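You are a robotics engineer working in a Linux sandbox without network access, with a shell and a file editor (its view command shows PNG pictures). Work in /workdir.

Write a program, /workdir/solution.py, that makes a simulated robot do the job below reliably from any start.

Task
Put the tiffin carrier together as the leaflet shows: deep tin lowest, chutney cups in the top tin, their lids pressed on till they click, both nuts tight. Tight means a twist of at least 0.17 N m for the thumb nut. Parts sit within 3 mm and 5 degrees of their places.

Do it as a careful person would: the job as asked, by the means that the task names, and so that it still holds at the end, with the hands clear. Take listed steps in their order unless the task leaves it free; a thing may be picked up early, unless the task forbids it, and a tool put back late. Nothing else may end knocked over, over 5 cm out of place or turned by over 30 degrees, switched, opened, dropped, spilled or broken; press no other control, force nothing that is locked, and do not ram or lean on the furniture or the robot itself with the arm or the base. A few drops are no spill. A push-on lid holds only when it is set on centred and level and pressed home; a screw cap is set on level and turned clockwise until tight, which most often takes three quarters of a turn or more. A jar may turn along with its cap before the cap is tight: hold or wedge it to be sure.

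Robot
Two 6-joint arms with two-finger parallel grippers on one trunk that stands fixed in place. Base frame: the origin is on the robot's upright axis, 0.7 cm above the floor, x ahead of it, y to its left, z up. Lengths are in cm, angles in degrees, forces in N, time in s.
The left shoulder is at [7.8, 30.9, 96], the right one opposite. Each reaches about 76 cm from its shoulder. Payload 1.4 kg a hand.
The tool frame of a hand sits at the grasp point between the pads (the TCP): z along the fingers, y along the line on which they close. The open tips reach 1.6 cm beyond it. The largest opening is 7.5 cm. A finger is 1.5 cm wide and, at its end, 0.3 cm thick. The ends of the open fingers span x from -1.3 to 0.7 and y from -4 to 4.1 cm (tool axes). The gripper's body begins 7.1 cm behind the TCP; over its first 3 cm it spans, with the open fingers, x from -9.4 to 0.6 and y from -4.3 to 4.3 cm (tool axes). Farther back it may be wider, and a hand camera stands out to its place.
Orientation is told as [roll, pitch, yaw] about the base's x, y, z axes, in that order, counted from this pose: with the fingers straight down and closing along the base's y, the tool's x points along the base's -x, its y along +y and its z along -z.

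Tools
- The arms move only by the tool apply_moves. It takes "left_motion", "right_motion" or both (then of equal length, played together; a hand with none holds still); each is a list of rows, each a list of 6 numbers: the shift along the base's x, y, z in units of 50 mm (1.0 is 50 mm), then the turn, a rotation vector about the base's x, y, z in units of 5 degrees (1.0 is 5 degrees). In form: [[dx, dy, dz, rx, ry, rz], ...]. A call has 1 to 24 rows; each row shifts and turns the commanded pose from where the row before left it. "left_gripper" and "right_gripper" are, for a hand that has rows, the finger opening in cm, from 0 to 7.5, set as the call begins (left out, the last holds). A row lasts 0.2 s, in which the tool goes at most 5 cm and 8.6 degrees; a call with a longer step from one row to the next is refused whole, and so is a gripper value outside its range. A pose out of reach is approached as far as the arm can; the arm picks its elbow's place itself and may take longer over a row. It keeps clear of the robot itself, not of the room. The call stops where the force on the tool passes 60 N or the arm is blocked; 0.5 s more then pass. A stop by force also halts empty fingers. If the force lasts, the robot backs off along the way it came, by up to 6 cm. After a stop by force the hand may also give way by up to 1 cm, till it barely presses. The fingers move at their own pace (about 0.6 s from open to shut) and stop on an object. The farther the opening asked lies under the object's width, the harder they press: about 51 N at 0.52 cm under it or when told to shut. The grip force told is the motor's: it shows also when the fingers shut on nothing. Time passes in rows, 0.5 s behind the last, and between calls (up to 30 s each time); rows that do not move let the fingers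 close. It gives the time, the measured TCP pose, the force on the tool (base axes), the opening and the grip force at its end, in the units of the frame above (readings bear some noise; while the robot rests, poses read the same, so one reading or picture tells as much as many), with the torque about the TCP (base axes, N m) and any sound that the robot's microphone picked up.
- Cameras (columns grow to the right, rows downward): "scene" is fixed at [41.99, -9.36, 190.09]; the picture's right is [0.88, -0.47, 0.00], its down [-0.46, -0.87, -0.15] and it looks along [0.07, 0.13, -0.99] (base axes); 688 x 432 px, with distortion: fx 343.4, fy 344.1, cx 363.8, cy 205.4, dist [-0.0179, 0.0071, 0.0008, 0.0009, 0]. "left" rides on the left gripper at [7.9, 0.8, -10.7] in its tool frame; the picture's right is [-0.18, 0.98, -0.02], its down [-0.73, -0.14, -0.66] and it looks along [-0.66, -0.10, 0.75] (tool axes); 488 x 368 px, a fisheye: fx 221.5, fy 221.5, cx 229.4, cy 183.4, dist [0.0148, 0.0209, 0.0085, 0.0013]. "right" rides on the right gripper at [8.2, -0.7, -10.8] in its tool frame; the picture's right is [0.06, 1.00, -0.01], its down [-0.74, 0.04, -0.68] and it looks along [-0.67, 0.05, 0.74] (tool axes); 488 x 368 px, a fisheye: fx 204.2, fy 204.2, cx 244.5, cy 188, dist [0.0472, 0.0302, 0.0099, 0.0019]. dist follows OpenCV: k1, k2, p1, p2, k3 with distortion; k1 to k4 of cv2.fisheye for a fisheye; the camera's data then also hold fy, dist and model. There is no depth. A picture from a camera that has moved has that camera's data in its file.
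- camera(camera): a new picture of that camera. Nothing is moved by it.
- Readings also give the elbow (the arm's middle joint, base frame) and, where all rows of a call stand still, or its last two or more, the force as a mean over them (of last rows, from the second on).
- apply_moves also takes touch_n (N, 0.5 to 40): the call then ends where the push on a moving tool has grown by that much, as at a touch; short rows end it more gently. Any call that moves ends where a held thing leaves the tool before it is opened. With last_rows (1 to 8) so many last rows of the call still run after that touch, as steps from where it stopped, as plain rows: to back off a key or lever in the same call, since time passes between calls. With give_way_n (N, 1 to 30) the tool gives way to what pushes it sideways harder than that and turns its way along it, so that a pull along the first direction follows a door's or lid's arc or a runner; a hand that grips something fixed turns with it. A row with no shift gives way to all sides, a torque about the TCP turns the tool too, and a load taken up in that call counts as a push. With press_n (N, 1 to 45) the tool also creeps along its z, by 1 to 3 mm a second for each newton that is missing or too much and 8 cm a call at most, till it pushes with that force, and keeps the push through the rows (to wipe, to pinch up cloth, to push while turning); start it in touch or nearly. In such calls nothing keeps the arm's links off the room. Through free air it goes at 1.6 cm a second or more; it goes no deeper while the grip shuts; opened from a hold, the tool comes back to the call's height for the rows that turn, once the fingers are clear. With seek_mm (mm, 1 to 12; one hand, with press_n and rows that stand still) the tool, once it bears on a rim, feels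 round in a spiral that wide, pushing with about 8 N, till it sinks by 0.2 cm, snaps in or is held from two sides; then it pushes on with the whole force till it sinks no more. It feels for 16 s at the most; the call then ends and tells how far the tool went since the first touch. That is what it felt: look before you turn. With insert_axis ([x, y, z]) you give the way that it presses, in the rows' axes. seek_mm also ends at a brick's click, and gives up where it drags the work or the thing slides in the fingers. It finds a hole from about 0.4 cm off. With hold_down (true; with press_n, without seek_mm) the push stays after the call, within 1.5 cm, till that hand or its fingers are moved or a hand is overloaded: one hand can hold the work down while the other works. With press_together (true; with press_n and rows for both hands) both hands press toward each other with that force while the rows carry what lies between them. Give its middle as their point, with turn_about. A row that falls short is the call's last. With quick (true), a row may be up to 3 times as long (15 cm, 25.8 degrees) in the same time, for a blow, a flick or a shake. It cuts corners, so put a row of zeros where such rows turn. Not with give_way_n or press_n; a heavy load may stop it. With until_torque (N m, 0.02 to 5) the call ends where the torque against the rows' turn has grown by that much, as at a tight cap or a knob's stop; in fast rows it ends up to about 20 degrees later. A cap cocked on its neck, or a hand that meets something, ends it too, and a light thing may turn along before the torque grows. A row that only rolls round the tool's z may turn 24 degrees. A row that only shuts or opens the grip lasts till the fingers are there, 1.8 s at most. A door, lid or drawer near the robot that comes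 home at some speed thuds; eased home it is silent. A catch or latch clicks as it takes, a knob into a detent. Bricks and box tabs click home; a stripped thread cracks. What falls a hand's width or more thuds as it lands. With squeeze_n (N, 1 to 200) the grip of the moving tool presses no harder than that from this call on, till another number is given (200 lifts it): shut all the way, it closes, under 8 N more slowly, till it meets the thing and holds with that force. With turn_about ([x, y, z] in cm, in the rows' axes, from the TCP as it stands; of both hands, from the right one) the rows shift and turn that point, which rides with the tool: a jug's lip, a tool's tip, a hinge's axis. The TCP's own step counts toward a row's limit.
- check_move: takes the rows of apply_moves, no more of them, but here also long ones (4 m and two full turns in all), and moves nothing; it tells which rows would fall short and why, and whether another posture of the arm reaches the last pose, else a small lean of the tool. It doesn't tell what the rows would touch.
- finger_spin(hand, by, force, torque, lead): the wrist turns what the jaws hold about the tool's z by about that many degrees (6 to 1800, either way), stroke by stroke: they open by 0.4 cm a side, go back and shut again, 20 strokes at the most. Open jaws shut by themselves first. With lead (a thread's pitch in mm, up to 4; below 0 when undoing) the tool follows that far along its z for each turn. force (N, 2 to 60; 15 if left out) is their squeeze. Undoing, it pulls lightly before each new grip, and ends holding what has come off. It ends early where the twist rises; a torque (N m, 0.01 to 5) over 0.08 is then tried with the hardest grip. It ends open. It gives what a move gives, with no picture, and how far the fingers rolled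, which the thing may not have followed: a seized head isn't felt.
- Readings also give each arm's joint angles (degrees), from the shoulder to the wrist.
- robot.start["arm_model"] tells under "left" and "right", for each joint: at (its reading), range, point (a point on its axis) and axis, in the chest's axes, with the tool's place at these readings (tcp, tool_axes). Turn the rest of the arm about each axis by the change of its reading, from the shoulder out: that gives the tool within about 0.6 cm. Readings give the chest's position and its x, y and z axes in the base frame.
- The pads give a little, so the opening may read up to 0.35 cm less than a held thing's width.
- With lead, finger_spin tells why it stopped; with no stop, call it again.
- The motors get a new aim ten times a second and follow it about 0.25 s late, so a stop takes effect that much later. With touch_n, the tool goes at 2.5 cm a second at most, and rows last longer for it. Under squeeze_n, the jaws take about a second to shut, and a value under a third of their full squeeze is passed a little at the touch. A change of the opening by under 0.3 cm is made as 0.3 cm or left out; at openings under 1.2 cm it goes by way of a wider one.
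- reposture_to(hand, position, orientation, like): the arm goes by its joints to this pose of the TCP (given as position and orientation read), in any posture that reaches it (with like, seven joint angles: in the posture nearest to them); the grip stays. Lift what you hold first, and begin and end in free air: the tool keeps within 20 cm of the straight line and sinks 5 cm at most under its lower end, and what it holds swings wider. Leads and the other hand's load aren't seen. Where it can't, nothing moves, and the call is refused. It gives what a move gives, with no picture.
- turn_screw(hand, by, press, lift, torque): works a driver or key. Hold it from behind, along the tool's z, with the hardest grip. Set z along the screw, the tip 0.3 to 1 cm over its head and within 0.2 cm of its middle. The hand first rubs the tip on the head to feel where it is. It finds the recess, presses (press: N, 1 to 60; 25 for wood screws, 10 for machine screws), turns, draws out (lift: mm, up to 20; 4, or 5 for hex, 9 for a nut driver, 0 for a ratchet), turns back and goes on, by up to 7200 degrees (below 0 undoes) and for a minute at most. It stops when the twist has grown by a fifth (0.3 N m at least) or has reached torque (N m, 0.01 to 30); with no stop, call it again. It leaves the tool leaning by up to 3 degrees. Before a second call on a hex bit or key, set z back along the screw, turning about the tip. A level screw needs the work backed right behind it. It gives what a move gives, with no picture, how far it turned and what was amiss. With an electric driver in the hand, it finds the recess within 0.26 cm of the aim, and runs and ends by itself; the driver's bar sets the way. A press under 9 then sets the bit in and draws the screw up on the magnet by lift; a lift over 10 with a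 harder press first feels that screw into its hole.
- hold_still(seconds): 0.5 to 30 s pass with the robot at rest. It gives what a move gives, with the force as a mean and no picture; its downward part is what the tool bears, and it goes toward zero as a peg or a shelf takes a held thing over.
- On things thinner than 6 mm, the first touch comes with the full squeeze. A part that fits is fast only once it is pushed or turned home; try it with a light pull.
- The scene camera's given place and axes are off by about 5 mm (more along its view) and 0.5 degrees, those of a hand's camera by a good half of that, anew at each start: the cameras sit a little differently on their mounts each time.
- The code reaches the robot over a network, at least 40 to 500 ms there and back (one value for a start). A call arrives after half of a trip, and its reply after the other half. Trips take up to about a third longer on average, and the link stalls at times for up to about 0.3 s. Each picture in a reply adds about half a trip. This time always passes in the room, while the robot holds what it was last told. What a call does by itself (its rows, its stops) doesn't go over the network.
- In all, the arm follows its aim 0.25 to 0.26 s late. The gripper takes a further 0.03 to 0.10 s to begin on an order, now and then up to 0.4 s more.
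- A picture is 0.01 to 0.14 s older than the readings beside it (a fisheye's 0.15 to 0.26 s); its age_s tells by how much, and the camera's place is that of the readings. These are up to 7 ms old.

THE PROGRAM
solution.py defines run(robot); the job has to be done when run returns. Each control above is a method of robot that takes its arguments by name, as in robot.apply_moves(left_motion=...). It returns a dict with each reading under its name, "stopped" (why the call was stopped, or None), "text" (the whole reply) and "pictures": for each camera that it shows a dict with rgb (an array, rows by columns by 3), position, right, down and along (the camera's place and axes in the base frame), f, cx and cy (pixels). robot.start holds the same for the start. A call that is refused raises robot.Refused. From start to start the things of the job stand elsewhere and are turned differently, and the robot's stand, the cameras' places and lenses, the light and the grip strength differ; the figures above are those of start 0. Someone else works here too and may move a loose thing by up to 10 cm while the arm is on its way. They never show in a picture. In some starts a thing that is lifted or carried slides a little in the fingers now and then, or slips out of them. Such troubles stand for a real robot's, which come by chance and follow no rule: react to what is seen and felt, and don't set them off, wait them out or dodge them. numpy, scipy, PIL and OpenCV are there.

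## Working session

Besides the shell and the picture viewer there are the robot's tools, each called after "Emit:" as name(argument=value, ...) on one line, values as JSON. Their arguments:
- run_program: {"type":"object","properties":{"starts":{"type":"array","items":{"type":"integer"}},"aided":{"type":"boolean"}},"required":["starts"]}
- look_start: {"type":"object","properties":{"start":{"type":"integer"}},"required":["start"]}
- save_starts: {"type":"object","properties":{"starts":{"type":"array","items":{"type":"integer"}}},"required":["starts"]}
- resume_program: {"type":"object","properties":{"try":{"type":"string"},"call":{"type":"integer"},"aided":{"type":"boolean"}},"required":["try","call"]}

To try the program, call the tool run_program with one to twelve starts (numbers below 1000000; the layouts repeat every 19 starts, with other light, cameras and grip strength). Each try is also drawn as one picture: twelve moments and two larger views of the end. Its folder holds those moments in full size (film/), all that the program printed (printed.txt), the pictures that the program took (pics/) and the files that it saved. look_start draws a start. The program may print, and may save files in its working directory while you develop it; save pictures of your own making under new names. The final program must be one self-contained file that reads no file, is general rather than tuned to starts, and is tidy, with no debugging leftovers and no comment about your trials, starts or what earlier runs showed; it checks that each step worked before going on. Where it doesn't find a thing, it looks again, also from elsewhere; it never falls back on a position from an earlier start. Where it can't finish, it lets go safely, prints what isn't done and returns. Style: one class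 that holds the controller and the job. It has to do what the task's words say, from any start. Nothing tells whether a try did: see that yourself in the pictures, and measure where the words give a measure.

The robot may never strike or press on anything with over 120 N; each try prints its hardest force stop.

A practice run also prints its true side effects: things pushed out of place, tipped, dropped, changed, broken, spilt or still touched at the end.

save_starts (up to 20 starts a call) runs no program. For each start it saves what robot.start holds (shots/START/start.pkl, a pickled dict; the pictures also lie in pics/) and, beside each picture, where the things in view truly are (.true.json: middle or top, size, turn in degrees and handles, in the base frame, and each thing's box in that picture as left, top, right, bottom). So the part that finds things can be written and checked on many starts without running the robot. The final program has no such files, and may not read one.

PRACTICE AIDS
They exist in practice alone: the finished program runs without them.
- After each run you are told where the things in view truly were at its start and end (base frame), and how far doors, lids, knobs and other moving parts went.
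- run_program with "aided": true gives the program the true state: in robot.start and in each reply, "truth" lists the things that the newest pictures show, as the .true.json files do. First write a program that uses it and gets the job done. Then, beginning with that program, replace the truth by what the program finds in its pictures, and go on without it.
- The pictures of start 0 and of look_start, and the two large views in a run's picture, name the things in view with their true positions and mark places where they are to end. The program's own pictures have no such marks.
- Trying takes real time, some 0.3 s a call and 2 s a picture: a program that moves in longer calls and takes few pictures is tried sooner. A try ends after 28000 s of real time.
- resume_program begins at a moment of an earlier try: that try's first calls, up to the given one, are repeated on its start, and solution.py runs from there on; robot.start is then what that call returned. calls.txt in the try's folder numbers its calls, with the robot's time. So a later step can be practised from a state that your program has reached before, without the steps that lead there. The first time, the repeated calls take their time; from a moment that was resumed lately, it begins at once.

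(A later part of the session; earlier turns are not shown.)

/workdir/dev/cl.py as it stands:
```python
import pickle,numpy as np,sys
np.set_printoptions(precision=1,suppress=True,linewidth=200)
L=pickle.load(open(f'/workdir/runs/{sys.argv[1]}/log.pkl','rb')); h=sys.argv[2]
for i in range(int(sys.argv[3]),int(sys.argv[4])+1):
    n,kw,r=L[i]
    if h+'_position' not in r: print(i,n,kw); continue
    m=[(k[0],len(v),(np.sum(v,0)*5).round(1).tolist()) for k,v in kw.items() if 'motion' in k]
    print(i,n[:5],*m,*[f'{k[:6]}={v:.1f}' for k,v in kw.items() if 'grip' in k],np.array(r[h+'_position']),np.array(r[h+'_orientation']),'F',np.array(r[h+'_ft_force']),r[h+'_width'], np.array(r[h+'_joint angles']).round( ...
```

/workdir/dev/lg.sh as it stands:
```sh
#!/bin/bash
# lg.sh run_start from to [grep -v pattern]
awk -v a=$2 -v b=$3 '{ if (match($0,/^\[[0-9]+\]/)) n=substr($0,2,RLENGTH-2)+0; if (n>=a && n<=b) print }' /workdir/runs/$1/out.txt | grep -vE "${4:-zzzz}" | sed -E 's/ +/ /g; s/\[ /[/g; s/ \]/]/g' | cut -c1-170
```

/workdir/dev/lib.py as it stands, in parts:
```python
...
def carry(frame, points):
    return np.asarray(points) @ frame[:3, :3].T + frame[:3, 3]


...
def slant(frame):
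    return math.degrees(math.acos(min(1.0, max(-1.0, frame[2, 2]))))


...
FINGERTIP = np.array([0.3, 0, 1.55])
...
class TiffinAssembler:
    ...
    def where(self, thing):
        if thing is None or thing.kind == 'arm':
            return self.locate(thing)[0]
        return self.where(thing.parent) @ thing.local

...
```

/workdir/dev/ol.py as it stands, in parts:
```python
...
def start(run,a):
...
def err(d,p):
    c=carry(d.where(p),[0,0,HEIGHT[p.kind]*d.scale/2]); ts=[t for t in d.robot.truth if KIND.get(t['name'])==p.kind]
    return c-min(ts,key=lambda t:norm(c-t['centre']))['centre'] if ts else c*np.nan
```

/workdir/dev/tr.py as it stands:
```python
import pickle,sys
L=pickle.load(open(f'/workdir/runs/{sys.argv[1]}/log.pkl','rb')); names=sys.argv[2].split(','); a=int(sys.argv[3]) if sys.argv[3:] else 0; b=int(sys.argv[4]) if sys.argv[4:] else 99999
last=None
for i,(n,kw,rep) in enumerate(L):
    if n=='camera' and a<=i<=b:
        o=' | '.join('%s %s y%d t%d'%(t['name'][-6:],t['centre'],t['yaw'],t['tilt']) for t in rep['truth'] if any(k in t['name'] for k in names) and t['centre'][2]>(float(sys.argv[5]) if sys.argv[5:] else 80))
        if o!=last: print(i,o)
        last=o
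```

```bash
cd /workdir/dev; cat mont.py; cat > t90.py <<'E'
from ol import *
from lib import *
import sys
run=sys.argv[1]
for a in map(int,sys.argv[3:]):
    d=start(run,a)
    print(a,'table %.2f'%d.table,[(p.kind,err(d,p),round(slant(d.where(p)))) for p in d.parts if p.kind in sys.argv[2].split(',')],[carry(d.where(x),FINGERTIP) for x in d.arms])
E
OMP_NUM_THREADS=1 python t90.py 036_start113 nut,frame 1137 1142 1151 1162 2>&1 | tail; rm -f /tmp/m.png; python mont.py /tmp/m.png 2 0.7 ../runs/036_start113/ov_1141.jpg ../runs/036_start113/ov_1150.jpg; cat ../src/f_grasp.py
```

```text
import sys
from PIL import Image
def mont(files, out, cols=2, scale=1.5, crop=None):
    ims=[Image.open(f).convert('RGB') for f in files]
    if crop: ims=[i.crop(crop) for i in ims]
    ims=[i.resize((int(i.width*scale),int(i.height*scale)),Image.BICUBIC) for i in ims]
    w=max(i.width for i in ims);h=max(i.height for i in ims)
    W=Image.new('RGB',(w*cols,h*((len(ims)+cols-1)//cols)))
    for k,i in enumerate(ims): W.paste(i,(w*(k%cols),h*(k//cols)))
    W.save(out)
if __name__=='__main__':
    out,cols,scale=sys.argv[1],int(sys.argv[2]),float(sys.argv[3])
    a=sys.argv[4:];crop=None
    if ',' in a[0]: crop=tuple(map(int,a[0].split(',')));a=a[1:]
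    mont(a,out,cols,scale,crop)
1137 table 73.76 [('frame', array([-0.81, -0.2 ,  0.23]), 0), ('nut', array([-0.81, -0.13,  0.28]), 0), ('nut', array([-0.87, -0.24,  0.29]), 0)] [array([42.38, 19.84, 89.57]), array([ 22.04, -50.02,  98.57])]
1142 table 73.76 [('frame', array([-0.8 , -0.22,  0.22]), 0), ('nut', array([-0.82, -0.15,  0.27]), 0), ('nut', array([-0.85, -0.25,  0.28]), 0)] [array([44.41, -8.54, 80.23]), array([ 22.08, -50.04,  98.57])]
1151 table 73.76 [('frame', array([-0.8 , -0.22,  0.22]), 0), ('nut', array([-1.  ,  2.4 ,  0.19]), 0), ('nut', array([-0.85, -0.24,  0.28]), 0)] [array([44.17, -8.87, 77.72]), array([ 22.08, -50.04,  98.56])]
Setback: the fingers missed the nut
1162 table 73.76 [('frame', array([-0.8 , -0.22,  0.22]), 0), ('nut', array([-1.2 ,  6.1 , -0.31]), 0), ('nut', array([-0.85, -0.24,  0.28]), 0)] [array([44.13, -8.68, 75.17]), array([ 22.08, -50.04,  98.56])]
    # ------------------------------------------------------------ grasping

    def grasps(self, kind, place):
        """The ways to hold a part at a place: the tool's pose in the part's axes, and the opening to come with."""
        scale, top = self.scale, self.scale * HEIGHT[kind]

        def grasp(tip, azimuth, tilt, opening, lean=0.0, axes=np.eye(4), width=GRIPS[kind][0]):
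            return Record(tool=axes @ tip_pose(tip, azimuth, tilt, lean), opening=opening, width=scale * width,
                          cost=(tilt / 40) ** 2 + (lean / 30) ** 2)

        if kind in FALLEN and slant(place) > TOPPLED:
            # The fingers close along the line that it has to be turned about. The handle is taken by a post, clear of its bar.
            tips = [((x, 0, 2.0 - side * (0.5 - tilt / 58) if x else 0.55 * HEIGHT[kind]), side, tilt) for side in (1, -1)
                    for x in ((HANDLE.post, -HANDLE.post) if kind == 'handle' else (0,)) for tilt in TILTS]
            fallen = FALLEN[kind]
            return [grasp(carry(place, scale * np.array(tip)) - 0.5 * fallen.height * UP, bearing(side * place[:3, 2]), tilt,
                          min(5.2, fallen.width + 2), 0, inverse(place), fallen.width) for tip, side, tilt in tips]
        if kind in TINS:
            return [grasp(5.72 * scale * heading(around) + (top - 1.9) * UP + (tilt / 36 - 0.7) * heading(around + side),
                          around + side, tilt, 2.0)
                    for around in range(0, 360, 10) if abs(wrapped(around, 180)) > 25
                    for side in (90, -90) for tilt in TILTS]
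        if kind == 'frame':
            return [grasp(SPAN * scale * heading(around) + (top - 3.2) * UP + 0.3 * heading(around + side), around + side, tilt, 2.5)
                    for around in (0, 180) for side in (60, 75, 90, 105, 120, -60, -75, -90, -105, -120) for tilt in TILTS[3:7]]
        if kind == 'handle':
            # The bar is square: it is held by two faces or by two edges, and turns in the fingers otherwise.
            return [grasp((HANDLE.bar_level * scale - math.cos(lean * DEG)) * UP + math.sin(lean * DEG) * heading(azimuth + 90),
                          azimuth, tilt, 4.0, lean)
                    for azimuth in (0, 180) for tilt in (-15,) + TILTS[:-1] for lean in (-41, 0, 41)]
        depth, opening = {'tiffin lid': (1.3, 4.0), 'cup': (0.8, 5.4), 'cup lid': (0.58, 5.4), 'nut': (0.9, 4.0)}[kind]
        return [grasp((top - depth) * UP, azimuth, tilt, opening) for azimuth in range(0, 360, 15) for tilt in TILTS]

    def ease(self, arm, tool, opening, obstacles, rise, caution=1.0):
        """What it costs to bring the hand to a pose from `rise` above it; infinite if it cannot be done."""
        spare = min(self.spare(arm, tool), self.spare(arm, shifted(tool, rise * UP)))
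        if spare < 4 * caution or tool[2, 0] > math.sin(BACK_TILT * DEG):
            return math.inf
        points = carry(tool, self.surface(arm, opening))
        room = self.clearance(points, obstacles, 1.5)
        low = points[points[:, 2] < self.table + BOARD]
        scrape = np.max(self.ground(low) - low[:, 2], initial=0)
        return math.inf if room < 0.25 * caution else 4 / spare + 0.8 / room + 5 * max(0.0, scrape - 0.2)

    def choose_grasp(self, part, place, goals, rise):
        """The best arm, grasp and goal to take a part from a place straight to one of the goals, or None."""
        obstacles, grasps, best = self.obstacles([part]), self.grasps(part.kind, place), None
        for grasp in grasps:  # after each setback, another way to close the fingers is preferred
            grasp.cost += 0.7 * self.setbacks * (heading(67 * self.setbacks) @ (place @ grasp.tool)[:3, 1]) ** 2
        for arm in self.arms:
            known = {}

            def ease(tool, opening, rise):
                key = (rise, *np.round(tool[:3].ravel(), 2))
                if key not in known:
                    known[key] = self.ease(arm, tool, opening, obstacles, rise)
                return known[key]

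            for grasp in sorted(grasps, key=lambda grasp: grasp.cost):
                if best and grasp.cost + 1.1 > best.cost:
                    break
                cost = grasp.cost + ease(place @ grasp.tool, grasp.opening, 5)
                for goal in goals if cost < math.inf else ():
                    total = cost + ease(goal @ grasp.tool, grasp.width + RELEASE, rise)
                    if total < (best.cost if best else math.inf):
                        best = Record(part=part, arm=arm, grasp=grasp, goal=goal, cost=total)
        return best
```

View /tmp/m.png

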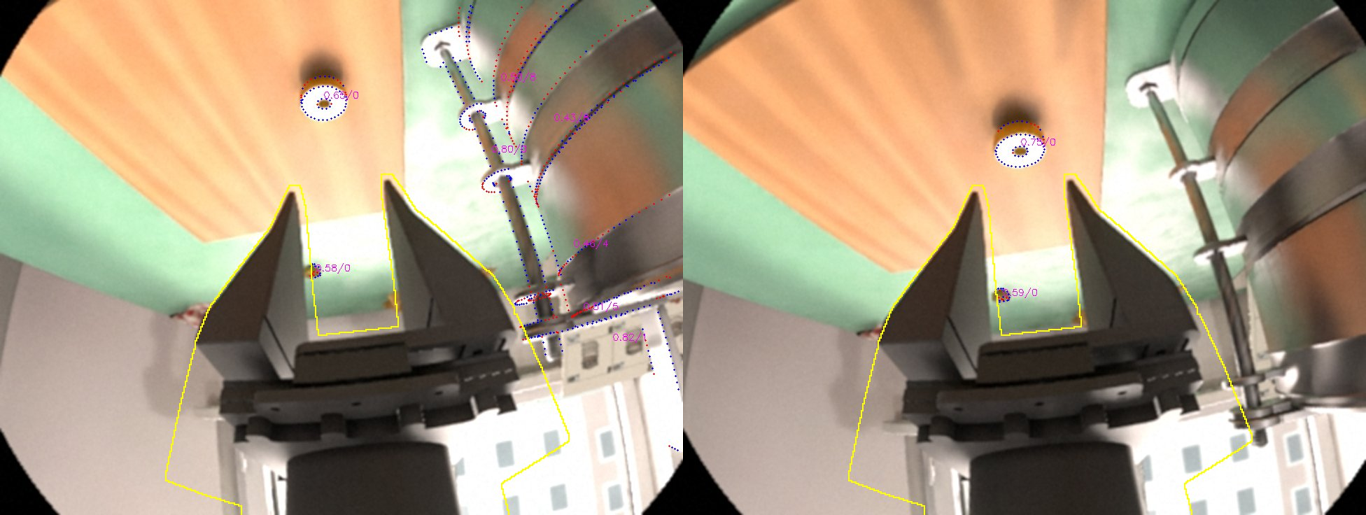

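```bash
cd /workdir/dev; bash lg.sh 036_start113 1300 1660 'follow \(top\|deep\|shal\|tiffin\|cup\)|frame true|follow frame' | cut -c1-150 | head -70; python tr.py 036_start113 nut,handle 1400 1660 | cut -c1-150 | head -30
```

```text
[1313] try True [64.5 5.5] 0.60 ['0.60/98', '0.41/129'] slant 50 az -3
[1313] try True [61.5 9.5] 0.38 ['0.51/80', '0.43/115'] slant 55 az -0
[1313] try True [65.5 16.5] 0.40 ['0.44/81', '0.27/58'] slant 50 az -2
[1313] try False [70.25 -21.75] 0.66 ['0.74/104', '0.62/56'] slant 2 az -172
[1313] discover nut [70.54 -21.75 73.8]
[1313] try True [64.25 5.5] 0.60 ['0.60/98', '0.42/129'] slant 50 az -3
[1313] try True [61.5 9.5] 0.42 ['0.54/86', '0.43/118'] slant 55 az -2
[1313] try True [65.5 16.5] 0.55 ['0.59/93', '0.28/59'] slant 50 az -3
[1313] try False [44. -15.] 0.43 ['0.45/97', '0.37/26'] slant 32 az 105
[1313] try False [66. 17.25] 0.45 ['0.50/85', '0.32/60'] slant 50 az -5
[1313] try False [61.25 13.25] 0.40 ['0.51/87', '0.40/75'] slant 54 az 2
[1313] try False [61.5 8.75] 0.45 ['0.56/85', '0.42/118'] slant 55 az -2
[1313] discover nut [65.05 5.56 75.36]
[1313] plan nut 12 right cost 3.6 tilt 49 0.1s
[1313] plan nut 13 None 0.0s
[1317] follow nut 0.67/69 0.67/72 moved [0.01 -0.02 -0.05] [-0. -0.1 -0.] 
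[1325] lower 0.29 of 0.00 in 8 calls miss [-0.17 -0.07] lag [0.08 0.06 0.27]
[1327] follow nut 0.48/78 0.50/78 0.48/79 0.38/74 moved [-0.01 0.02 -0.02] [0.1 0.1 0.] 
[1332] lower -0.01 of 0.00 in 5 calls miss [-0.01 -0.08] lag [0.07 -0.04 0.33]
[1337] lower 0.02 of 0.00 in 5 calls miss [-0.07 0.02] lag [0.19 -0.02 0.31]
[1338] shut 2.42 26.9
[1341] follow nut 0.46/59 0.45/59 0.45/59 0.56/60 moved [0.06 0.13 0.01] [0.5 -0.2 -0.2] 
[1347] follow nut 0.42/37 0.45/38 0.41/38 0.37/23 moved [0.01 -0.05 0.03] [-0.1 0.1 -0.] 
[1351] lower 0.12 of 0.00 in 4 calls miss [-0.03 -0.02] lag [0.11 -0.2 -0.53]
[1354] follow nut 0.43/25 0.38/25 0.37/25 0.44/25 moved [0.03 -0. 0.01] [-0.1 0.1 -0.] 
[1371] lower 0.59 of 1.50 in 17 calls miss [0.2 0.27] lag [0.25 -0.02 0.62]
[1372] seat error nut [0.29 0.34] z/s 16.04
[1372] nut true [43.0, 15.0, 90.3] 87.0 2 err [-0.58 -0.46 0.26] yaw 13.2 tilt 0.9
[1372] frame true [42.8, 7.5, 81.6] -93.0 0 err [-0.74 -0.12 0.19] yaw -1.6 tilt 0.2
[1373] TIP 0.00
[1385] shake [0.01 -0.05 0.03]
[1389] shake [-0.14 -0.08 -0.01]
[1393] shake [-0.01 0. -0.04]
[1396] lower 0.44 of 0.75 in 23 calls miss [0.08 0.07] lag [0.09 -0.12 0.66]
[1397] seat error nut [0.22 0.23] z/s 15.93
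[1397] nut true [43.4, 14.7, 90.2] 82.0 0 err [-0.54 -0.38 0.25] yaw 17.8 tilt 0.4
[1397] frame true [42.9, 7.7, 81.6] -94.0 0 err [-0.84 -0.32 0.19] yaw -0.6 tilt 0.2
[1400] seat error nut [0.21 0.23] z/s 15.92
[1400] nut true [43.4, 14.7, 90.2] 82.0 0 err [-0.55 -0.39 0.24] yaw 17.9 tilt 0.3
[1400] frame true [42.9, 7.7, 81.6] -94.0 0 err [-0.84 -0.32 0.19] yaw -0.6 tilt 0.2
[1407] follow nut 0.61/74 0.60/70 moved [-0.01 -0.03 -0.] [-0.2 0.1 -0.] 
[1407] seat error nut [0.27 0.15] z/s 15.85
[1407] nut true [43.4, 14.7, 90.2] 82.0 0 err [-0.66 -0.4 0.16] yaw 18.0 tilt 1.1
[1407] frame true [42.9, 7.7, 81.6] -94.0 0 err [-0.78 -0.12 0.19] yaw -0.9 tilt 0.2
[1407] seat error nut [0.27 0.15] z/s 15.85
[1407] nut true [43.4, 14.7, 90.2] 82.0 0 err [-0.66 -0.4 0.16] yaw 18.0 tilt 1.1
[1407] frame true [42.9, 7.7, 81.6] -94.0 0 err [-0.78 -0.12 0.19] yaw -0.9 tilt 0.2
[1407] plan stroke 78 tilt 54
[1429] shut 1.57 53.9
[1433] held right tilt 57 z 9.7
[1433] frame true [42.9, 8.0, 81.6] -80.0 0 err [-0.56 -0.21 0.18] yaw -1.2 tilt 0.2
[1433] plan stroke 96 tilt 54
[1439] follow nut 0.54/79 0.56/79 moved [-0.01 0.01 0.] [-0. 0.2 -0.] 
[1439] seat error nut [0.18 0.15] z/s 15.85
[1439] nut true [41.7, 14.9, 90.2] 96.0 0 err [-0.51 -0.4 0.17] yaw 17.6 tilt 0.4
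[1439] frame true [42.9, 8.0, 81.6] -80.0 0 err [-0.62 -0.26 0.18] yaw -1.1 tilt 0.2
[1439] seat error nut [0.18 0.15] z/s 15.85
[1439] nut true [41.7, 14.9, 90.2] 96.0 0 err [-0.51 -0.4 0.17] yaw 17.6 tilt 0.4
[1439] frame true [42.9, 8.0, 81.6] -80.0 0 err [-0.62 -0.26 0.18] yaw -1.1 tilt 0.2
[1449] shut 2.42 16.4
[1457] shut 2.38 16.0
[1464] shut 2.42 16.2
[1472] shut 2.45 15.9
[1479] shut 2.45 16.4
[1487] shut 2.38 16.4
[1495] shut 2.38 16.2
[1503] shut 2.38 16.1
[1511] shut 2.42 16.2
[1519] shut 2.38 16.4
[1526] !! stopped in row 1 (left hand): the held thing left the tool; the commanded pose is now the measured one stopped in row 1 (left hand): the hel
1400 mb nut [43.4, 14.7, 90.2] y82 t0
1433 mb nut [41.7, 14.9, 90.2] y96 t0
1455 mb nut [41.7, 14.9, 90.1] y0 t0
1463 mb nut [41.8, 14.9, 90.1] y-96 t0
1470 mb nut [41.8, 14.9, 90.1] y170 t0
1478 mb nut [41.8, 14.9, 90.1] y75 t0
1485 mb nut [42.0, 14.9, 90.0] y-18 t0
1493 mb nut [42.1, 14.9, 90.0] y-118 t0
1501 mb nut [42.1, 14.9, 90.0] y146 t0
1509 mb nut [42.2, 14.9, 90.0] y52 t0
1517 mb nut [42.2, 14.9, 89.9] y-38 t0
1525 mb nut [42.4, 14.9, 89.9] y-128 t0
1541 mb nut [43.4, 14.9, 89.9] y-118 t0
1601 mb nut [42.7, 15.1, 89.9] y-112 t0
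1622 mb nut [42.7, 15.1, 89.9] y130 t0
1630 mb nut [42.7, 15.1, 89.8] y10 t0
1638 mb nut [42.7, 15.1, 89.8] y-109 t0
1646 mb nut [42.7, 15.1, 89.8] y132 t0
1658 mb nut [42.7, 15.1, 89.8] y133 t0
```

```bash
cd /workdir/dev; python tr.py 036_start113 handle,frame 1130 1320 0 | cut -c1-150 | head -12; python cl.py 036_start113 left 1252 1281 | cut -c1-170; cat ../src/e_motion.py
```

```text
1134  frame [43.9, 5.4, 81.6] y-83 t0 | handle [44.0, 5.5, 91.1] y97 t0
1281  frame [42.8, 7.5, 81.6] y-93 t0 | handle [65.1, 11.1, 74.7] y-92 t104
1252 apply ('l', 1, [0.0, 0.0, 0.0, 0.0, 0.0, 0.0]) left_g=4.0 [22.3 50.4 99.6] [ 2.3  0.1 40.2] F [ 0.   0.5 -0.1] 3.95 
1253 apply ('l', 24, [19.1, -63.0, -3.1, -16.4, -36.0, 10.6]) [ 41.7 -12.7  97. ] [-33.9  -7.6  60.9] F [ 1.4 -1.4  0.5] 3.95 
1254 apply ('l', 5, [-0.1, -0.2, -13.5, 0.0, 0.0, -0.0]) [ 41.6 -13.1  83.6] [-33.9  -7.6  61. ] F [0.7 0.6 1.5] 3.95 
1255 apply ('l', 1, [0.0, 0.0, 0.0, 0.0, 0.0, 0.0]) [ 41.6 -13.   83.6] [-33.9  -7.6  61. ] F [ 0.2 -0.7  0.5] 3.95 
1256 camera {'camera': 'left'}
1257 apply ('l', 1, [0.3, -0.2, -0.9, 0.2, -0.0, 0.3]) [ 41.8 -13.   82.4] [-33.5  -7.7  61.1] F [-1.1  2.6  0.7] 3.95 
1258 apply ('l', 1, [0.4, -0.4, -0.7, 0.0, -0.2, 0.2]) [ 42.1 -13.3  81.6] [-33.7  -8.2  61.4] F [-2.   3.3 -0.1] 3.95 
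1259 apply ('l', 1, [0.3, -0.3, -0.4, -0.1, 0.0, 0.0]) [ 42.5 -13.7  81.3] [-33.9  -8.1  61.4] F [-0.6  1.9 -0.3] 3.95 
1260 apply ('l', 1, [0.2, -0.1, -0.3, -0.1, 0.1, 0.0]) [ 42.6 -13.8  80.9] [-33.8  -8.1  61.5] F [-1.7  1.9  0.7] 3.95 
1261 apply ('l', 1, [0.2, -0.1, -0.2, -0.1, 0.0, -0.0]) [ 42.8 -13.9  80.7] [-33.8  -7.8  61.4] F [-3.5  4.7  2. ] 3.95 
1262 apply ('l', 1, [0.1, -0.1, -0.2, 0.0, -0.0, 0.0]) [ 42.9 -14.1  80.5] [-33.8  -7.8  61.4] F [-4.4  6.3  0.7] 3.95 
1263 apply ('l', 1, [0.1, -0.0, -0.2, 0.0, -0.0, 0.0]) [ 43.1 -14.   80.2] [-33.6  -7.9  61.6] F [-1.   1.9  0.7] 3.95 
1264 apply ('l', 1, [0.0, 0.0, 0.0, 0.0, 0.0, 0.0]) [ 43.1 -14.   80.3] [-33.6  -7.9  61.6] F [-1.5  1.6  0.3] 3.95 
1265 camera {'camera': 'left'}
1266 apply ('l', 2, [-1.0, 1.2, 0.0, -7.7, -0.8, -2.2]) [ 42.1 -12.9  79.8] [-38.   -1.8  60.1] F [ 2.2 -2.2 -0.7] 3.95 
1267 apply ('l', 1, [-0.4, 0.6, 0.0, -4.4, -0.4, -1.4]) [ 41.8 -12.4  79.8] [-40.3   1.6  58.8] F [ 2.6 -1.3 -1.9] 3.95 
1268 apply ('l', 1, [-0.3, 0.3, 0.0, -2.5, -0.3, -0.8]) [ 41.5 -12.2  79.8] [-41.9   3.7  57.8] F [ 0.4 -1.2 -0.6] 3.95 
1269 apply ('l', 1, [0.5, -0.3, -0.9, -1.3, -0.2, -0.4]) [ 41.9 -12.6  79.5] [-43.4   5.3  56.9] F [-1.6  0.9  0.9] 3.95 
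1270 apply ('l', 1, [-0.3, 0.4, 0.0, -0.3, -0.0, -0.1]) [ 41.9 -12.7  79.6] [-44.3   5.6  56.6] F [ 1.8 -2.  -0.7] 3.95 
1271 apply ('l', 1, [-0.3, 0.4, 0.0, -0.0, 0.2, 0.0]) [ 41.6 -12.4  79.5] [-44.5   5.7  56.3] F [ 1.5 -2.9 -0.4] 3.95 
1272 apply ('l', 1, [0.5, -0.3, -0.9, 0.1, 0.3, 0.2]) [ 41.9 -12.6  79.2] [-44.1   5.8  56.5] F [-5.4  3.2  3.7] 3.95 
1273 apply ('l', 1, [0.2, -0.2, -0.3, 0.0, 0.0, 0.0]) [ 42.1 -12.8  79.1] [-44.3   5.8  56.5] F [-3.3  1.2  3.7] 3.95 
1274 apply ('l', 1, [-0.1, -0.6, 0.8, -1.1, -0.8, -0.9]) [ 42.1 -13.   79.3] [-44.8   5.9  56. ] F [0.1 0.1 0.6] 3.95 
1275 apply ('l', 1, [0.0, 0.0, 0.0, 0.0, 0.0, 0.0]) left_g=5.0 [ 42.1 -12.9  79.2] [-44.7   6.1  55.9] F [ 1.5 -3.1 -0.3] 4.97 
1276 apply ('l', 11, [-2.8, 2.4, 4.0, 0.0, 0.0, 0.0]) [ 38.7 -10.2  81.6] [-42.6   5.9  55.4] F [ 0.5 -2.6 -2.6] 4.97 
1277 apply ('l', 24, [-6.8, 55.5, 16.7, 39.7, 27.6, -4.5]) [32.7 45.  99.6] [ 0.8 -8.7 43.6] F [-2.7 -2.6 -2.8] 4.97 
1278 apply ('l', 4, [-10.1, 5.1, 0.3, -4.5, 7.5, -2.8]) [22.7 50.2 99.8] [ 2.6 -0.2 40.5] F [2.9 2.6 0.9] 4.97 
1279 apply ('l', 1, [0.0, 0.0, 0.0, 0.0, 0.0, 0.0]) left_g=7.5 [22.7 50.2 99.8] [ 2.6 -0.1 40.6] F [1.  1.2 0.4] 7.46 
1280 apply ('l', 1, [0.0, 0.0, 0.0, 0.0, 0.0, 0.0]) [22.7 50.2 99.8] [ 2.6 -0.1 40.6] F [ 1.8  0.1 -0.3] 7.46 
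1281 camera {'camera': 'scene'}
    # ------------------------------------------------------------ moving

    def read_arm(self, arm, reply):
        angles = np.array(reply[arm.name + '_joint angles'])[arm.turning]
        # What the arm's error model leaves out changes as the arm moves.
        kept = math.exp(-norm(angles - arm.angles) / 40)
        self.mean[arm.drift] *= kept
        self.covariance[arm.drift] *= kept
        self.covariance[:, arm.drift] *= kept
        self.covariance[arm.drift, arm.drift] += (1 - kept ** 2) * DRIFT ** 2
        rotation = Rotation.from_euler('xyz', reply[arm.name + '_orientation'], degrees=True).as_matrix()
        arm.angles, arm.reading = angles, pose(reply[arm.name + '_position'], rotation @ FINGERS_DOWN)
        arm.width, arm.grip = reply[arm.name + '_width'], reply[arm.name + '_grip_force']
        arm.force, arm.moment = np.array(reply[arm.name + '_ft_force']), np.array(reply[arm.name + '_moment'])

    def reading_for(self, arm, tool):
        """What the arm reads when its tool truly has this pose."""
        reading = tool
        for _ in range(2):
            reading = reading @ inverse(self.true_tool(arm, joint_angles(arm, reading)[0], reading)[0]) @ tool
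        return reading

    def spare(self, arm, tool):
        """How many degrees the tightest joint has to spare at this true pose of the tool."""
        foot = pose(arm.shoulder)
        angles, stretch = joint_angles(arm, foot @ nudge(-self.mean[arm.foot_error]) @ inverse(foot) @ tool)
        angles = angles - self.mean[arm.joint_error[:6]]
        return min(stretch, np.min(angles - arm.limits[:, 0]), np.min(arm.limits[:, 1] - angles))

    def send(self, arm, aims, pace=4.5, rest=0, **options):
        """Leads the commanded pose through the aims, by at most `pace` cm a row, and rests some rows."""
        rows = []
        for aim in aims:
            step = gap(arm.aim, aim)
            count = max(1, math.ceil(max(norm(step[:3]) / pace, norm(step[3:]) / DEG / min(8, 4 * pace))))
            rows += [list(np.r_[step[:3], step[3:] / DEG] / 5 / count)] * count
            arm.aim = aim
        self.rested = not aims and not options
        rows += [[0.0] * 6] * rest
        for first in range(0, len(rows), 24):
            reply = self.robot.apply_moves(**{arm.name + '_motion': rows[first:first + 24]}, **options)
            for each in self.arms:
                self.read_arm(each, reply)
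            if self.closing and any(sound in (reply.get('heard') or '') for sound in ('snap', 'click')):
                self.closing.fast = True
            arm.astray |= 'out of reach' in reply['text']
            if reply['stopped']:
                arm.aim, arm.astray = arm.reading, True
                raise Trouble(reply['stopped'])

    def aim_anew(self, arm):
        """After a stop or a move out of reach, the commanded pose is known only roughly. In free air, this sets it."""
        if arm.astray:
            arm.aim, arm.astray, self.rested = arm.reading, False, False
            orientation = Rotation.from_matrix(arm.aim[:3, :3] @ FINGERS_DOWN).as_euler('xyz', degrees=True)
            self.read_arm(arm, self.robot.reposture_to(hand=arm.name, position=arm.aim[:3, 3].tolist(),
                                                       orientation=orientation.tolist(), like=np.insert(arm.angles, 2, 0).tolist()))

    def set_fingers(self, arm, opening, **options):
        if opening != arm.opening or options:
            arm.opening = opening
            self.send(arm, [], rest=1, **{arm.name + '_gripper': opening}, **options)

    def surface(self, arm, width, spacing=0.5):
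        key = round(width, 1), spacing
        if key not in arm.surfaces:
            blocks = hand_blocks(key[0], arm.mount)
            arm.surfaces[key] = np.vstack([block_surface(block, spacing * (1 if k < 6 else 1.8))
                                           for k, block in enumerate(blocks)])
        return arm.surfaces[key]

    def obstacles(self, ignore=()):
        return [obstacle(self.where(part), self.scale * SOLIDS[part.kind]) for part in self.parts if part not in ignore]

    def limbs(self, arm, room):
        """An arm as obstacles: its hand, and its links with this much room around their axes."""
        limbs, joints = [obstacle(self.where(arm), hand_tubes(arm.width, arm.mount))], forward(arm, arm.angles)[1]
        for start, end in zip(joints[1:3], joints[2:4]):
            along = unit(end - start)
            link = pose(start, turn(unit(np.cross(UP, along)) * math.acos(along[2])))
            limbs.append(obstacle(link, np.array([(0, 0, 0, room, -4, norm(end - start))])))
        return limbs

    def scenery(self, arm):
        """The table, and the parts but for the arm's load."""
        return self.obstacles([arm.load]) + [obstacle(np.eye(4), np.array([(0, 0, 0, 200, self.table - 9, self.table + BOARD)]))]

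    def surroundings(self, arm):
        """All that a travelling arm has to keep clear of."""
        return self.scenery(arm) + self.limbs(self.other(arm), 9)

    def ground(self, points):
        """The height of the table or of a board under each point."""
        return self.table + BOARD * (on_grid(self.wood, points) > 0)

    def clearance(self, points, obstacles, enough=3.0):
        """How far the points keep from the obstacles, as far as that is less than enough."""
        low, high = points.min(0), points.max(0)
        for to_part, tubes, centre, radius in obstacles:
            if norm(centre - centre.clip(low, high)) < radius + enough:
                near = points[norm(points - centre) < radius + enough]
                if len(near):
                    enough = min(enough, distance_to(carry(to_part, near), tubes).min())
        return enough

    def body(self, arm, spacing=0.5):
        """Points on the hand and on what it holds, in the tool's axes."""
        points = self.surface(arm, max(arm.width, arm.opening), spacing)
        if arm.load:
            points = np.vstack([points, carry(arm.load.local, self.scale * np.vstack(SKINS[arm.load.kind]))])
        return points

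    def within_reach(self, arm, tool, spare=2.5):
        """The pose, drawn in toward the shoulder as far as the arm needs."""
        for _ in range(40):
            if self.spare(arm, tool) > spare:
                return tool
            tool = shifted(tool, 0.5 * unit((arm.foot - tool[:3, 3]) * [1, 1, 0]))
        return None

    def route(self, arm, start, target, height):
        """Poses that rise to a height, poses that swing over by the joints, and poses that sink to the target."""
        spare = min(2.5, self.spare(arm, start) - 1, self.spare(arm, target) - 1)
        rise, sink = ([end] + [self.within_reach(arm, shifted(end, (z - end[2, 3]) * UP), spare)
                               for z in np.arange(height, end[2, 3] + 0.1, -1.5)[::-1]] for end in (start, target))
        if any(step is None for step in rise + sink):
            return None
        first, last = rise[-1], sink[-1]
        ends = [joint_angles(arm, end)[0] for end in (first, last)]
        swing = []
        count = 2 + int(max(norm(gap(first, last)[:3]) / 1.5, np.abs(ends[1] - ends[0]).max() / 3))
        for share in np.linspace(0, 1, count)[1:-1]:
            step = forward(arm, ends[0] + share * (ends[1] - ends[0]))[0]
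            step[2, 3] = first[2, 3] + share * (last[2, 3] - first[2, 3])
            swing.append(self.within_reach(arm, step, spare))
        return None if any(step is None for step in swing) else (rise, [first] + swing + [last], sink[::-1])

    def find_path(self, arm, start, target, margin=2.5):
        """The lowest path to the target that keeps the hand and its load clear of everything, or None."""
        obstacles, points = self.surroundings(arm), self.body(arm, 0.8)
        if norm(gap(start, target) * [1, 1, 1, 20, 20, 20]) < 1.5:
            return [target]

        def clear(steps, needed):
            return all(self.clearance(carry(step, points), obstacles, needed) >= needed for step in steps)

        least = 0.6 * min(self.clearance(carry(end, points), obstacles, 1.2 * margin) for end in (start, target))
        for height in np.arange(min(start[2, 3], target[2, 3]), self.table + 36, 1.5):
            legs = self.route(arm, start, target, height)
            if legs and clear(legs[1], margin) and clear(legs[0] + legs[2], least):
                return [step for leg in legs if len(leg) > 1 for step in leg[2:-1:2] + 2 * leg[-1:]][:-1]
        return None

    def find_detour(self, arm, start, target, margin):
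        """A path by way of a high spot in front of the shoulder, or None."""
        stops = [pose(arm.foot * [1, 1, 0] + reach * heading(azimuth) + (self.table + 25) * UP,
                      turn(UP * (azimuth + 90 - bearing(start[:3, 1])) * DEG) @ start[:3, :3])
                 for azimuth in range(-80, 81, 20) for reach in (28, 40)]
        for stop in sorted(stops, key=lambda stop: norm(gap(start, stop)[:3]) + norm(gap(stop, target)[:3])):
            first = self.spare(arm, stop) > 5 and self.find_path(arm, start, stop, margin)
            second = first and self.find_path(arm, stop, target, margin)
            if second:
                return first + second
        return None

    def travel(self, arm, target):
        self.aim_anew(arm)
        arm.travelled = True
        for margin, planner in itertools.product((2.5, 1.2, 0.4), (self.find_path, self.find_detour)):
            path = planner(arm, self.where(arm), target, margin)
            if path:
                return self.send(arm, [self.reading_for(arm, step) for step in path], 1.8 * margin)
        raise Trouble(f'the {arm.name} arm finds no free path')

    def glide(self, arm, target, pace=1.0, rest=0):
        """Moves straight to a pose nearby, keeping the command's present lead on the tool."""
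        self.send(arm, [advanced(arm.aim, gap(self.where(arm), target))], pace, rest)

    def home_in(self, arm, target, within=0.12):
        """Corrects the command until the fingertips are at the target."""
        for _ in range(8):
            tool = self.where(arm)
            if norm(carry(tool, FINGERTIP) - carry(target, FINGERTIP)) < within:
                break
            self.send(arm, [advanced(arm.aim, 0.6 * gap(tool, target))], 1.0)

    def relax(self, arm):
        """Takes the strain off the arm."""
        self.send(arm, [arm.reading])

    def shake(self, arm, strokes):
        """Eases the push on a load that has caught, and slides it to and fro."""
        load, base = self.where(arm.load), shifted(arm.aim, 0.5 * UP)
        self.send(arm, [load @ level([side * x, side * y, 0], side * yaw) @ inverse(load) @ base
                        for x, y, yaw in strokes for side in (1, 1, -1, -1)] + [base], 0.4)

    def lower(self, arm, touch, depth, spots, within, guided=-0.2, way=UP, shakes=()):
        """Steps down to the pose where a touch may come and on by `depth`, or until the hand bears on something
        that the shakes do not free it from. It passes that pose only with the spots, given in the tool's axes,
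        in line; below `guided` they are given some play. Returns the depth reached."""
        least_lag, waits, shakes = math.inf, 0, list(shakes)
        for _ in range(90):
            tool = self.where(arm)
            height, lag = tool[2, 3] - touch[2, 3], arm.reading[2, 3] - arm.aim[2, 3]
            least_lag = min(least_lag, lag)
            if shakes and height > 0.3 - depth and lag > least_lag + 1.1:
                self.shake(arm, shakes.pop(0))
                continue
            if height < 0.05 - depth or lag > least_lag + 1.25:
                break
            in_line = shifted(touch, height * way)
            miss = norm((carry(tool, spots) - carry(in_line, spots))[:, :2]).max()
            step = 0.45 * gap(tool, in_line) * (lag < least_lag + 0.85) * max(0.0, 1 - 0.12 * (height < guided) / miss)
            if step.any() and -0.1 < height and miss > within * (1 + waits / 8) + 0.1 * max(0, height - 0.5):
                waits += 1
            else:
                step[:3] -= way * np.clip(0.35 * height, 0.2, 0.9 if lag < least_lag + 0.7 else 0.3)
            self.send(arm, [advanced(arm.aim, step)])
        return -height

    def draw_back(self, arm):
        """Leaves the thing that the hand has reached for, the way it came."""
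        if arm.way_back is not None:
            way, arm.way_back = arm.way_back, None
            self.glide(arm, shifted(self.where(arm), way), 0.6, rest=1)

    def park(self, arm):
        corner = hand_pose([22, -50 * arm.mirror, 100], -40 * arm.mirror, 0)
        if norm(gap(self.where(arm), corner)[:3]) > 4:
            self.travel(arm, corner)

    def clear_hands(self):
        for arm in sorted(self.arms, key=lambda arm: -self.where(arm)[2, 3]):
            self.park(arm)
            self.set_fingers(arm, 7.5)

    def watch(self, arm, middle, avoid=(), side=0):
        """Brings a free hand's camera close to a point, clear of the other hand at the poses to avoid.
        It would rather look from `side` degrees around that point."""
        other, spots = self.other(arm), middle + 2 * np.vstack([np.eye(3), -np.eye(3), np.zeros((3, 3))])
        screens = [obstacle(tool, hand_tubes(3, other.mount)) for tool in avoid]
        obstacles = self.surroundings(arm)
        self.set_fingers(arm, 7.5)
        points, own = self.body(arm, 1.2), hand_tubes(arm.width, arm.mount)[:-2]
        radial, options = bearing(middle - arm.foot), []
        for around, aside, tilt, dip, distance in itertools.product(
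                (-45, -20, 0, 20, 45), (-35, 0, 35), (0, 15, 30, 45), (25, 40, 55), (16, 19, 22, 26, 30, 35)):
            tool = hand_pose([0, 0, 0], radial + around + aside, tilt)
            eye = middle + distance * (math.sin(dip * DEG) * UP - math.cos(dip * DEG) * heading(radial + around))
            tool = shifted(tool, eye - carry(tool, arm.mount[:3, 3]))
            sights = unit(carry(inverse(tool @ arm.mount), spots))
            if sights[:, 2].min() > 0.5 and sights[:, 1].min() > -0.6:
                options.append((distance + (0.05 + 0.003 * abs(side)) * abs(around - side) + 0.03 * abs(aside) + 0.1 * abs(dip - 40), eye, tool))
        best = None
        for cost, eye, tool in sorted(options, key=lambda option: option[0]):
            if best and cost > best[0]:
                break
            hand = carry(tool, points)
            if self.spare(arm, tool) > 5 and self.clearance(hand, obstacles) >= 3 and self.clearance(hand, screens, 6) >= 6:
                unseen = hidden(carry(inverse(tool), spots), arm.mount[:3, 3], own)
                for to_tool, tubes, _, _ in screens:
                    unseen |= hidden(carry(to_tool, spots), carry(to_tool, eye), tubes)
                cost += 25 * unseen.mean()
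                if (best is None or cost < best[0]) and self.find_path(arm, self.where(arm), tool):
                    best = cost, tool
        if best:
            self.travel(arm, best[1])
```

```bash
cd /workdir/dev; bash lg.sh 036_start118 2130 2330 'follow .(top|deep|shal|tiffin|cup)|frame true|follow frame' | uniq | cut -c1-150 | head -50;  bash lg.sh 036_start115 1885 1930 'follow .(top|deep|shal|tiffin|cup)|frame true' | cut -c1-150 | head -20; grep -B6 "off its rod" ../runs/036_start115/out.txt | tail -7 | cut -c1-150
```

```text
[2130] stroke 5.51 29 [0.06 0.06 0.1 0.14 0.21 0.21 0.1 0.12 0.1 0.17 0.13] w 2.31
[2137] shut 2.3 58.9
[2146] stroke 5.75 25 [0.16 0.11 0.14 0.12 0.17 0.12 0.12 0.8 0.86] w 2.28
[2154] CHECKPOINT 16
[2154] STEP 17 tighten_nut ['right'] t=2839
[2154] plan stroke 114 tilt 54
[2180] shut 1.51 58.6
[2187] held left tilt 57 z 5.9
[2187] frame true [43.8, -5.5, 81.9] -102.0 0 err [-0.1 -0.2 0.03] yaw 0.3 tilt 0.1
[2187] plan stroke 108 tilt 54
[2192] follow nut 0.28/77 0.37/43 0.49/67 0.45/75 moved [0.7 0.26 0.37] [-3.5 14.5 6.7] 
[2192] seat error nut [0.77 -0.19] z/s 15.49
[2192] nut true [42.4, -12.1, 89.5] 141.0 0 err [0.78 0.13 0.37] yaw 64.1 tilt 13.8
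[2192] frame true [43.8, -5.5, 81.9] -102.0 0 err [-0.11 -0.16 0.03] yaw 0.1 tilt 0.1
[2192] seat error nut [0.77 -0.19] z/s 15.49
[2192] nut true [42.4, -12.1, 89.5] 141.0 0 err [0.78 0.13 0.37] yaw 64.1 tilt 13.8
[2192] frame true [43.8, -5.5, 81.9] -102.0 0 err [-0.11 -0.16 0.03] yaw 0.1 tilt 0.1
Setback: a nut is off its rod
[2237] plan stroke 84 tilt 54
[2261] shut 1.51 59.0
[2263] held left tilt 65 z 9.2
[2263] frame true [43.8, -5.5, 81.9] -103.0 0 err [-0.17 -0.26 0.03] yaw 0.8 tilt 0.1
[2263] plan stroke 84 tilt 54
[2268] follow nut 0.34/75 0.46/69 0.54/76 0.36/42 moved [1.07 -0.49 0.03] [-0.1 2.1 1.8] 
[2268] seat error nut [1.99 -0.05] z/s 15.65
[2268] nut true [42.4, -12.1, 89.5] 141.0 0 err [1.98 -0.26 0.51] yaw 65.8 tilt 16.6
[2268] frame true [43.8, -5.5, 81.9] -103.0 0 err [-0.17 -0.27 0.03] yaw 0.7 tilt 0.1
[2268] seat error nut [1.99 -0.05] z/s 15.65
[2268] nut true [42.4, -12.1, 89.5] 141.0 0 err [1.98 -0.26 0.51] yaw 65.8 tilt 16.6
[2268] frame true [43.8, -5.5, 81.9] -103.0 0 err [-0.17 -0.27 0.03] yaw 0.7 tilt 0.1
Setback: a nut is off its rod
[2313] plan stroke 42 tilt 0
[1886] follow frame 0.41/1800 0.42/1747 0.22/1650 moved [0.09 -0.01 0.] [0. 0. -0.6] 
[1887] CHECKPOINT 15
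[1887] STEP 16 tighten_nut ['left'] t=2082
[1887] plan stroke 90 tilt 54
[1894] follow frame 0.49/599 0.47/523 0.44/585 moved [0.01 -0. -0.] [0. 0. 0.1] 
[1899] follow frame 0.53/543 0.51/437 moved [0. 0.03 -0.] [-0. -0. 0.1] 
[1907] shut 1.54 59.4
[1914] follow frame 0.37/399 0.43/320 0.47/384 moved [0.24 0.1 -0.] [-0. 0. -0.] 
[1914] held right tilt 65 z 5.9
[1914] frame true [49.2, -11.5, 81.7] -104.0 0 err [-0.29 -0.17 -0.08] yaw -0.5 tilt 0.1
[1914] plan stroke 90 tilt 54
[1919] follow frame 0.37/1427 0.39/1429 0.39/1416 moved [-0. -0. 0.] [-0. 0. -0.2] 
[1919] follow nut 0.38/81 0.43/77 0.57/69 0.60/70 moved [0.24 -0.66 -0.62] [12.5 9.3 -4.7] 
[1919] seat error nut [0.72 -1.02] z/s 14.66
[1919] nut true [51.0, -4.7, 89.8] -167.0 0 err [-0.07 -0.94 -0.85] yaw 57.2 tilt 15.9
[1919] frame true [49.2, -11.5, 81.7] -104.0 0 err [-0.31 -0.06 -0.08] yaw -0.1 tilt 0.1
[1919] seat error nut [0.72 -1.02] z/s 14.66
[1919] nut true [51.0, -4.7, 89.8] -167.0 0 err [-0.07 -0.94 -0.85] yaw 57.2 tilt 15.9
[1919] frame true [49.2, -11.5, 81.7] -104.0 0 err [-0.31 -0.06 -0.08] yaw -0.1 tilt 0.1
Setback: a nut is off its rod
[2210]   seat error nut [ 0.26 -0.88] z/s 14.77
[2210] nut         true [51.8, -4.8, 89.7] 112.0 1 err [-0.39 -0.29 -0.62] yaw -38.9 tilt 16.6
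[2210] frame       true [49.8, -11.6, 81.7] -106.0 1 err [-0.39  0.19 -0.07] yaw 0.9 tilt 0.2
[2210]   seat error nut [ 0.26 -0.88] z/s 14.77
[2210] nut         true [51.8, -4.8, 89.7] 112.0 1 err [-0.39 -0.29 -0.62] yaw -38.9 tilt 16.6
[2210] frame       true [49.8, -11.6, 81.7] -106.0 1 err [-0.39  0.19 -0.07] yaw 0.9 tilt 0.2
Setback: a nut is off its rod
```

```bash
cd /workdir/dev; rm -f /tmp/m.png; python mont.py /tmp/m.png 2 0.7 ../runs/036_start118/ov_219[12].jpg ../runs/036_start115/ov_191[89].jpg
```

```text
(no output)
```

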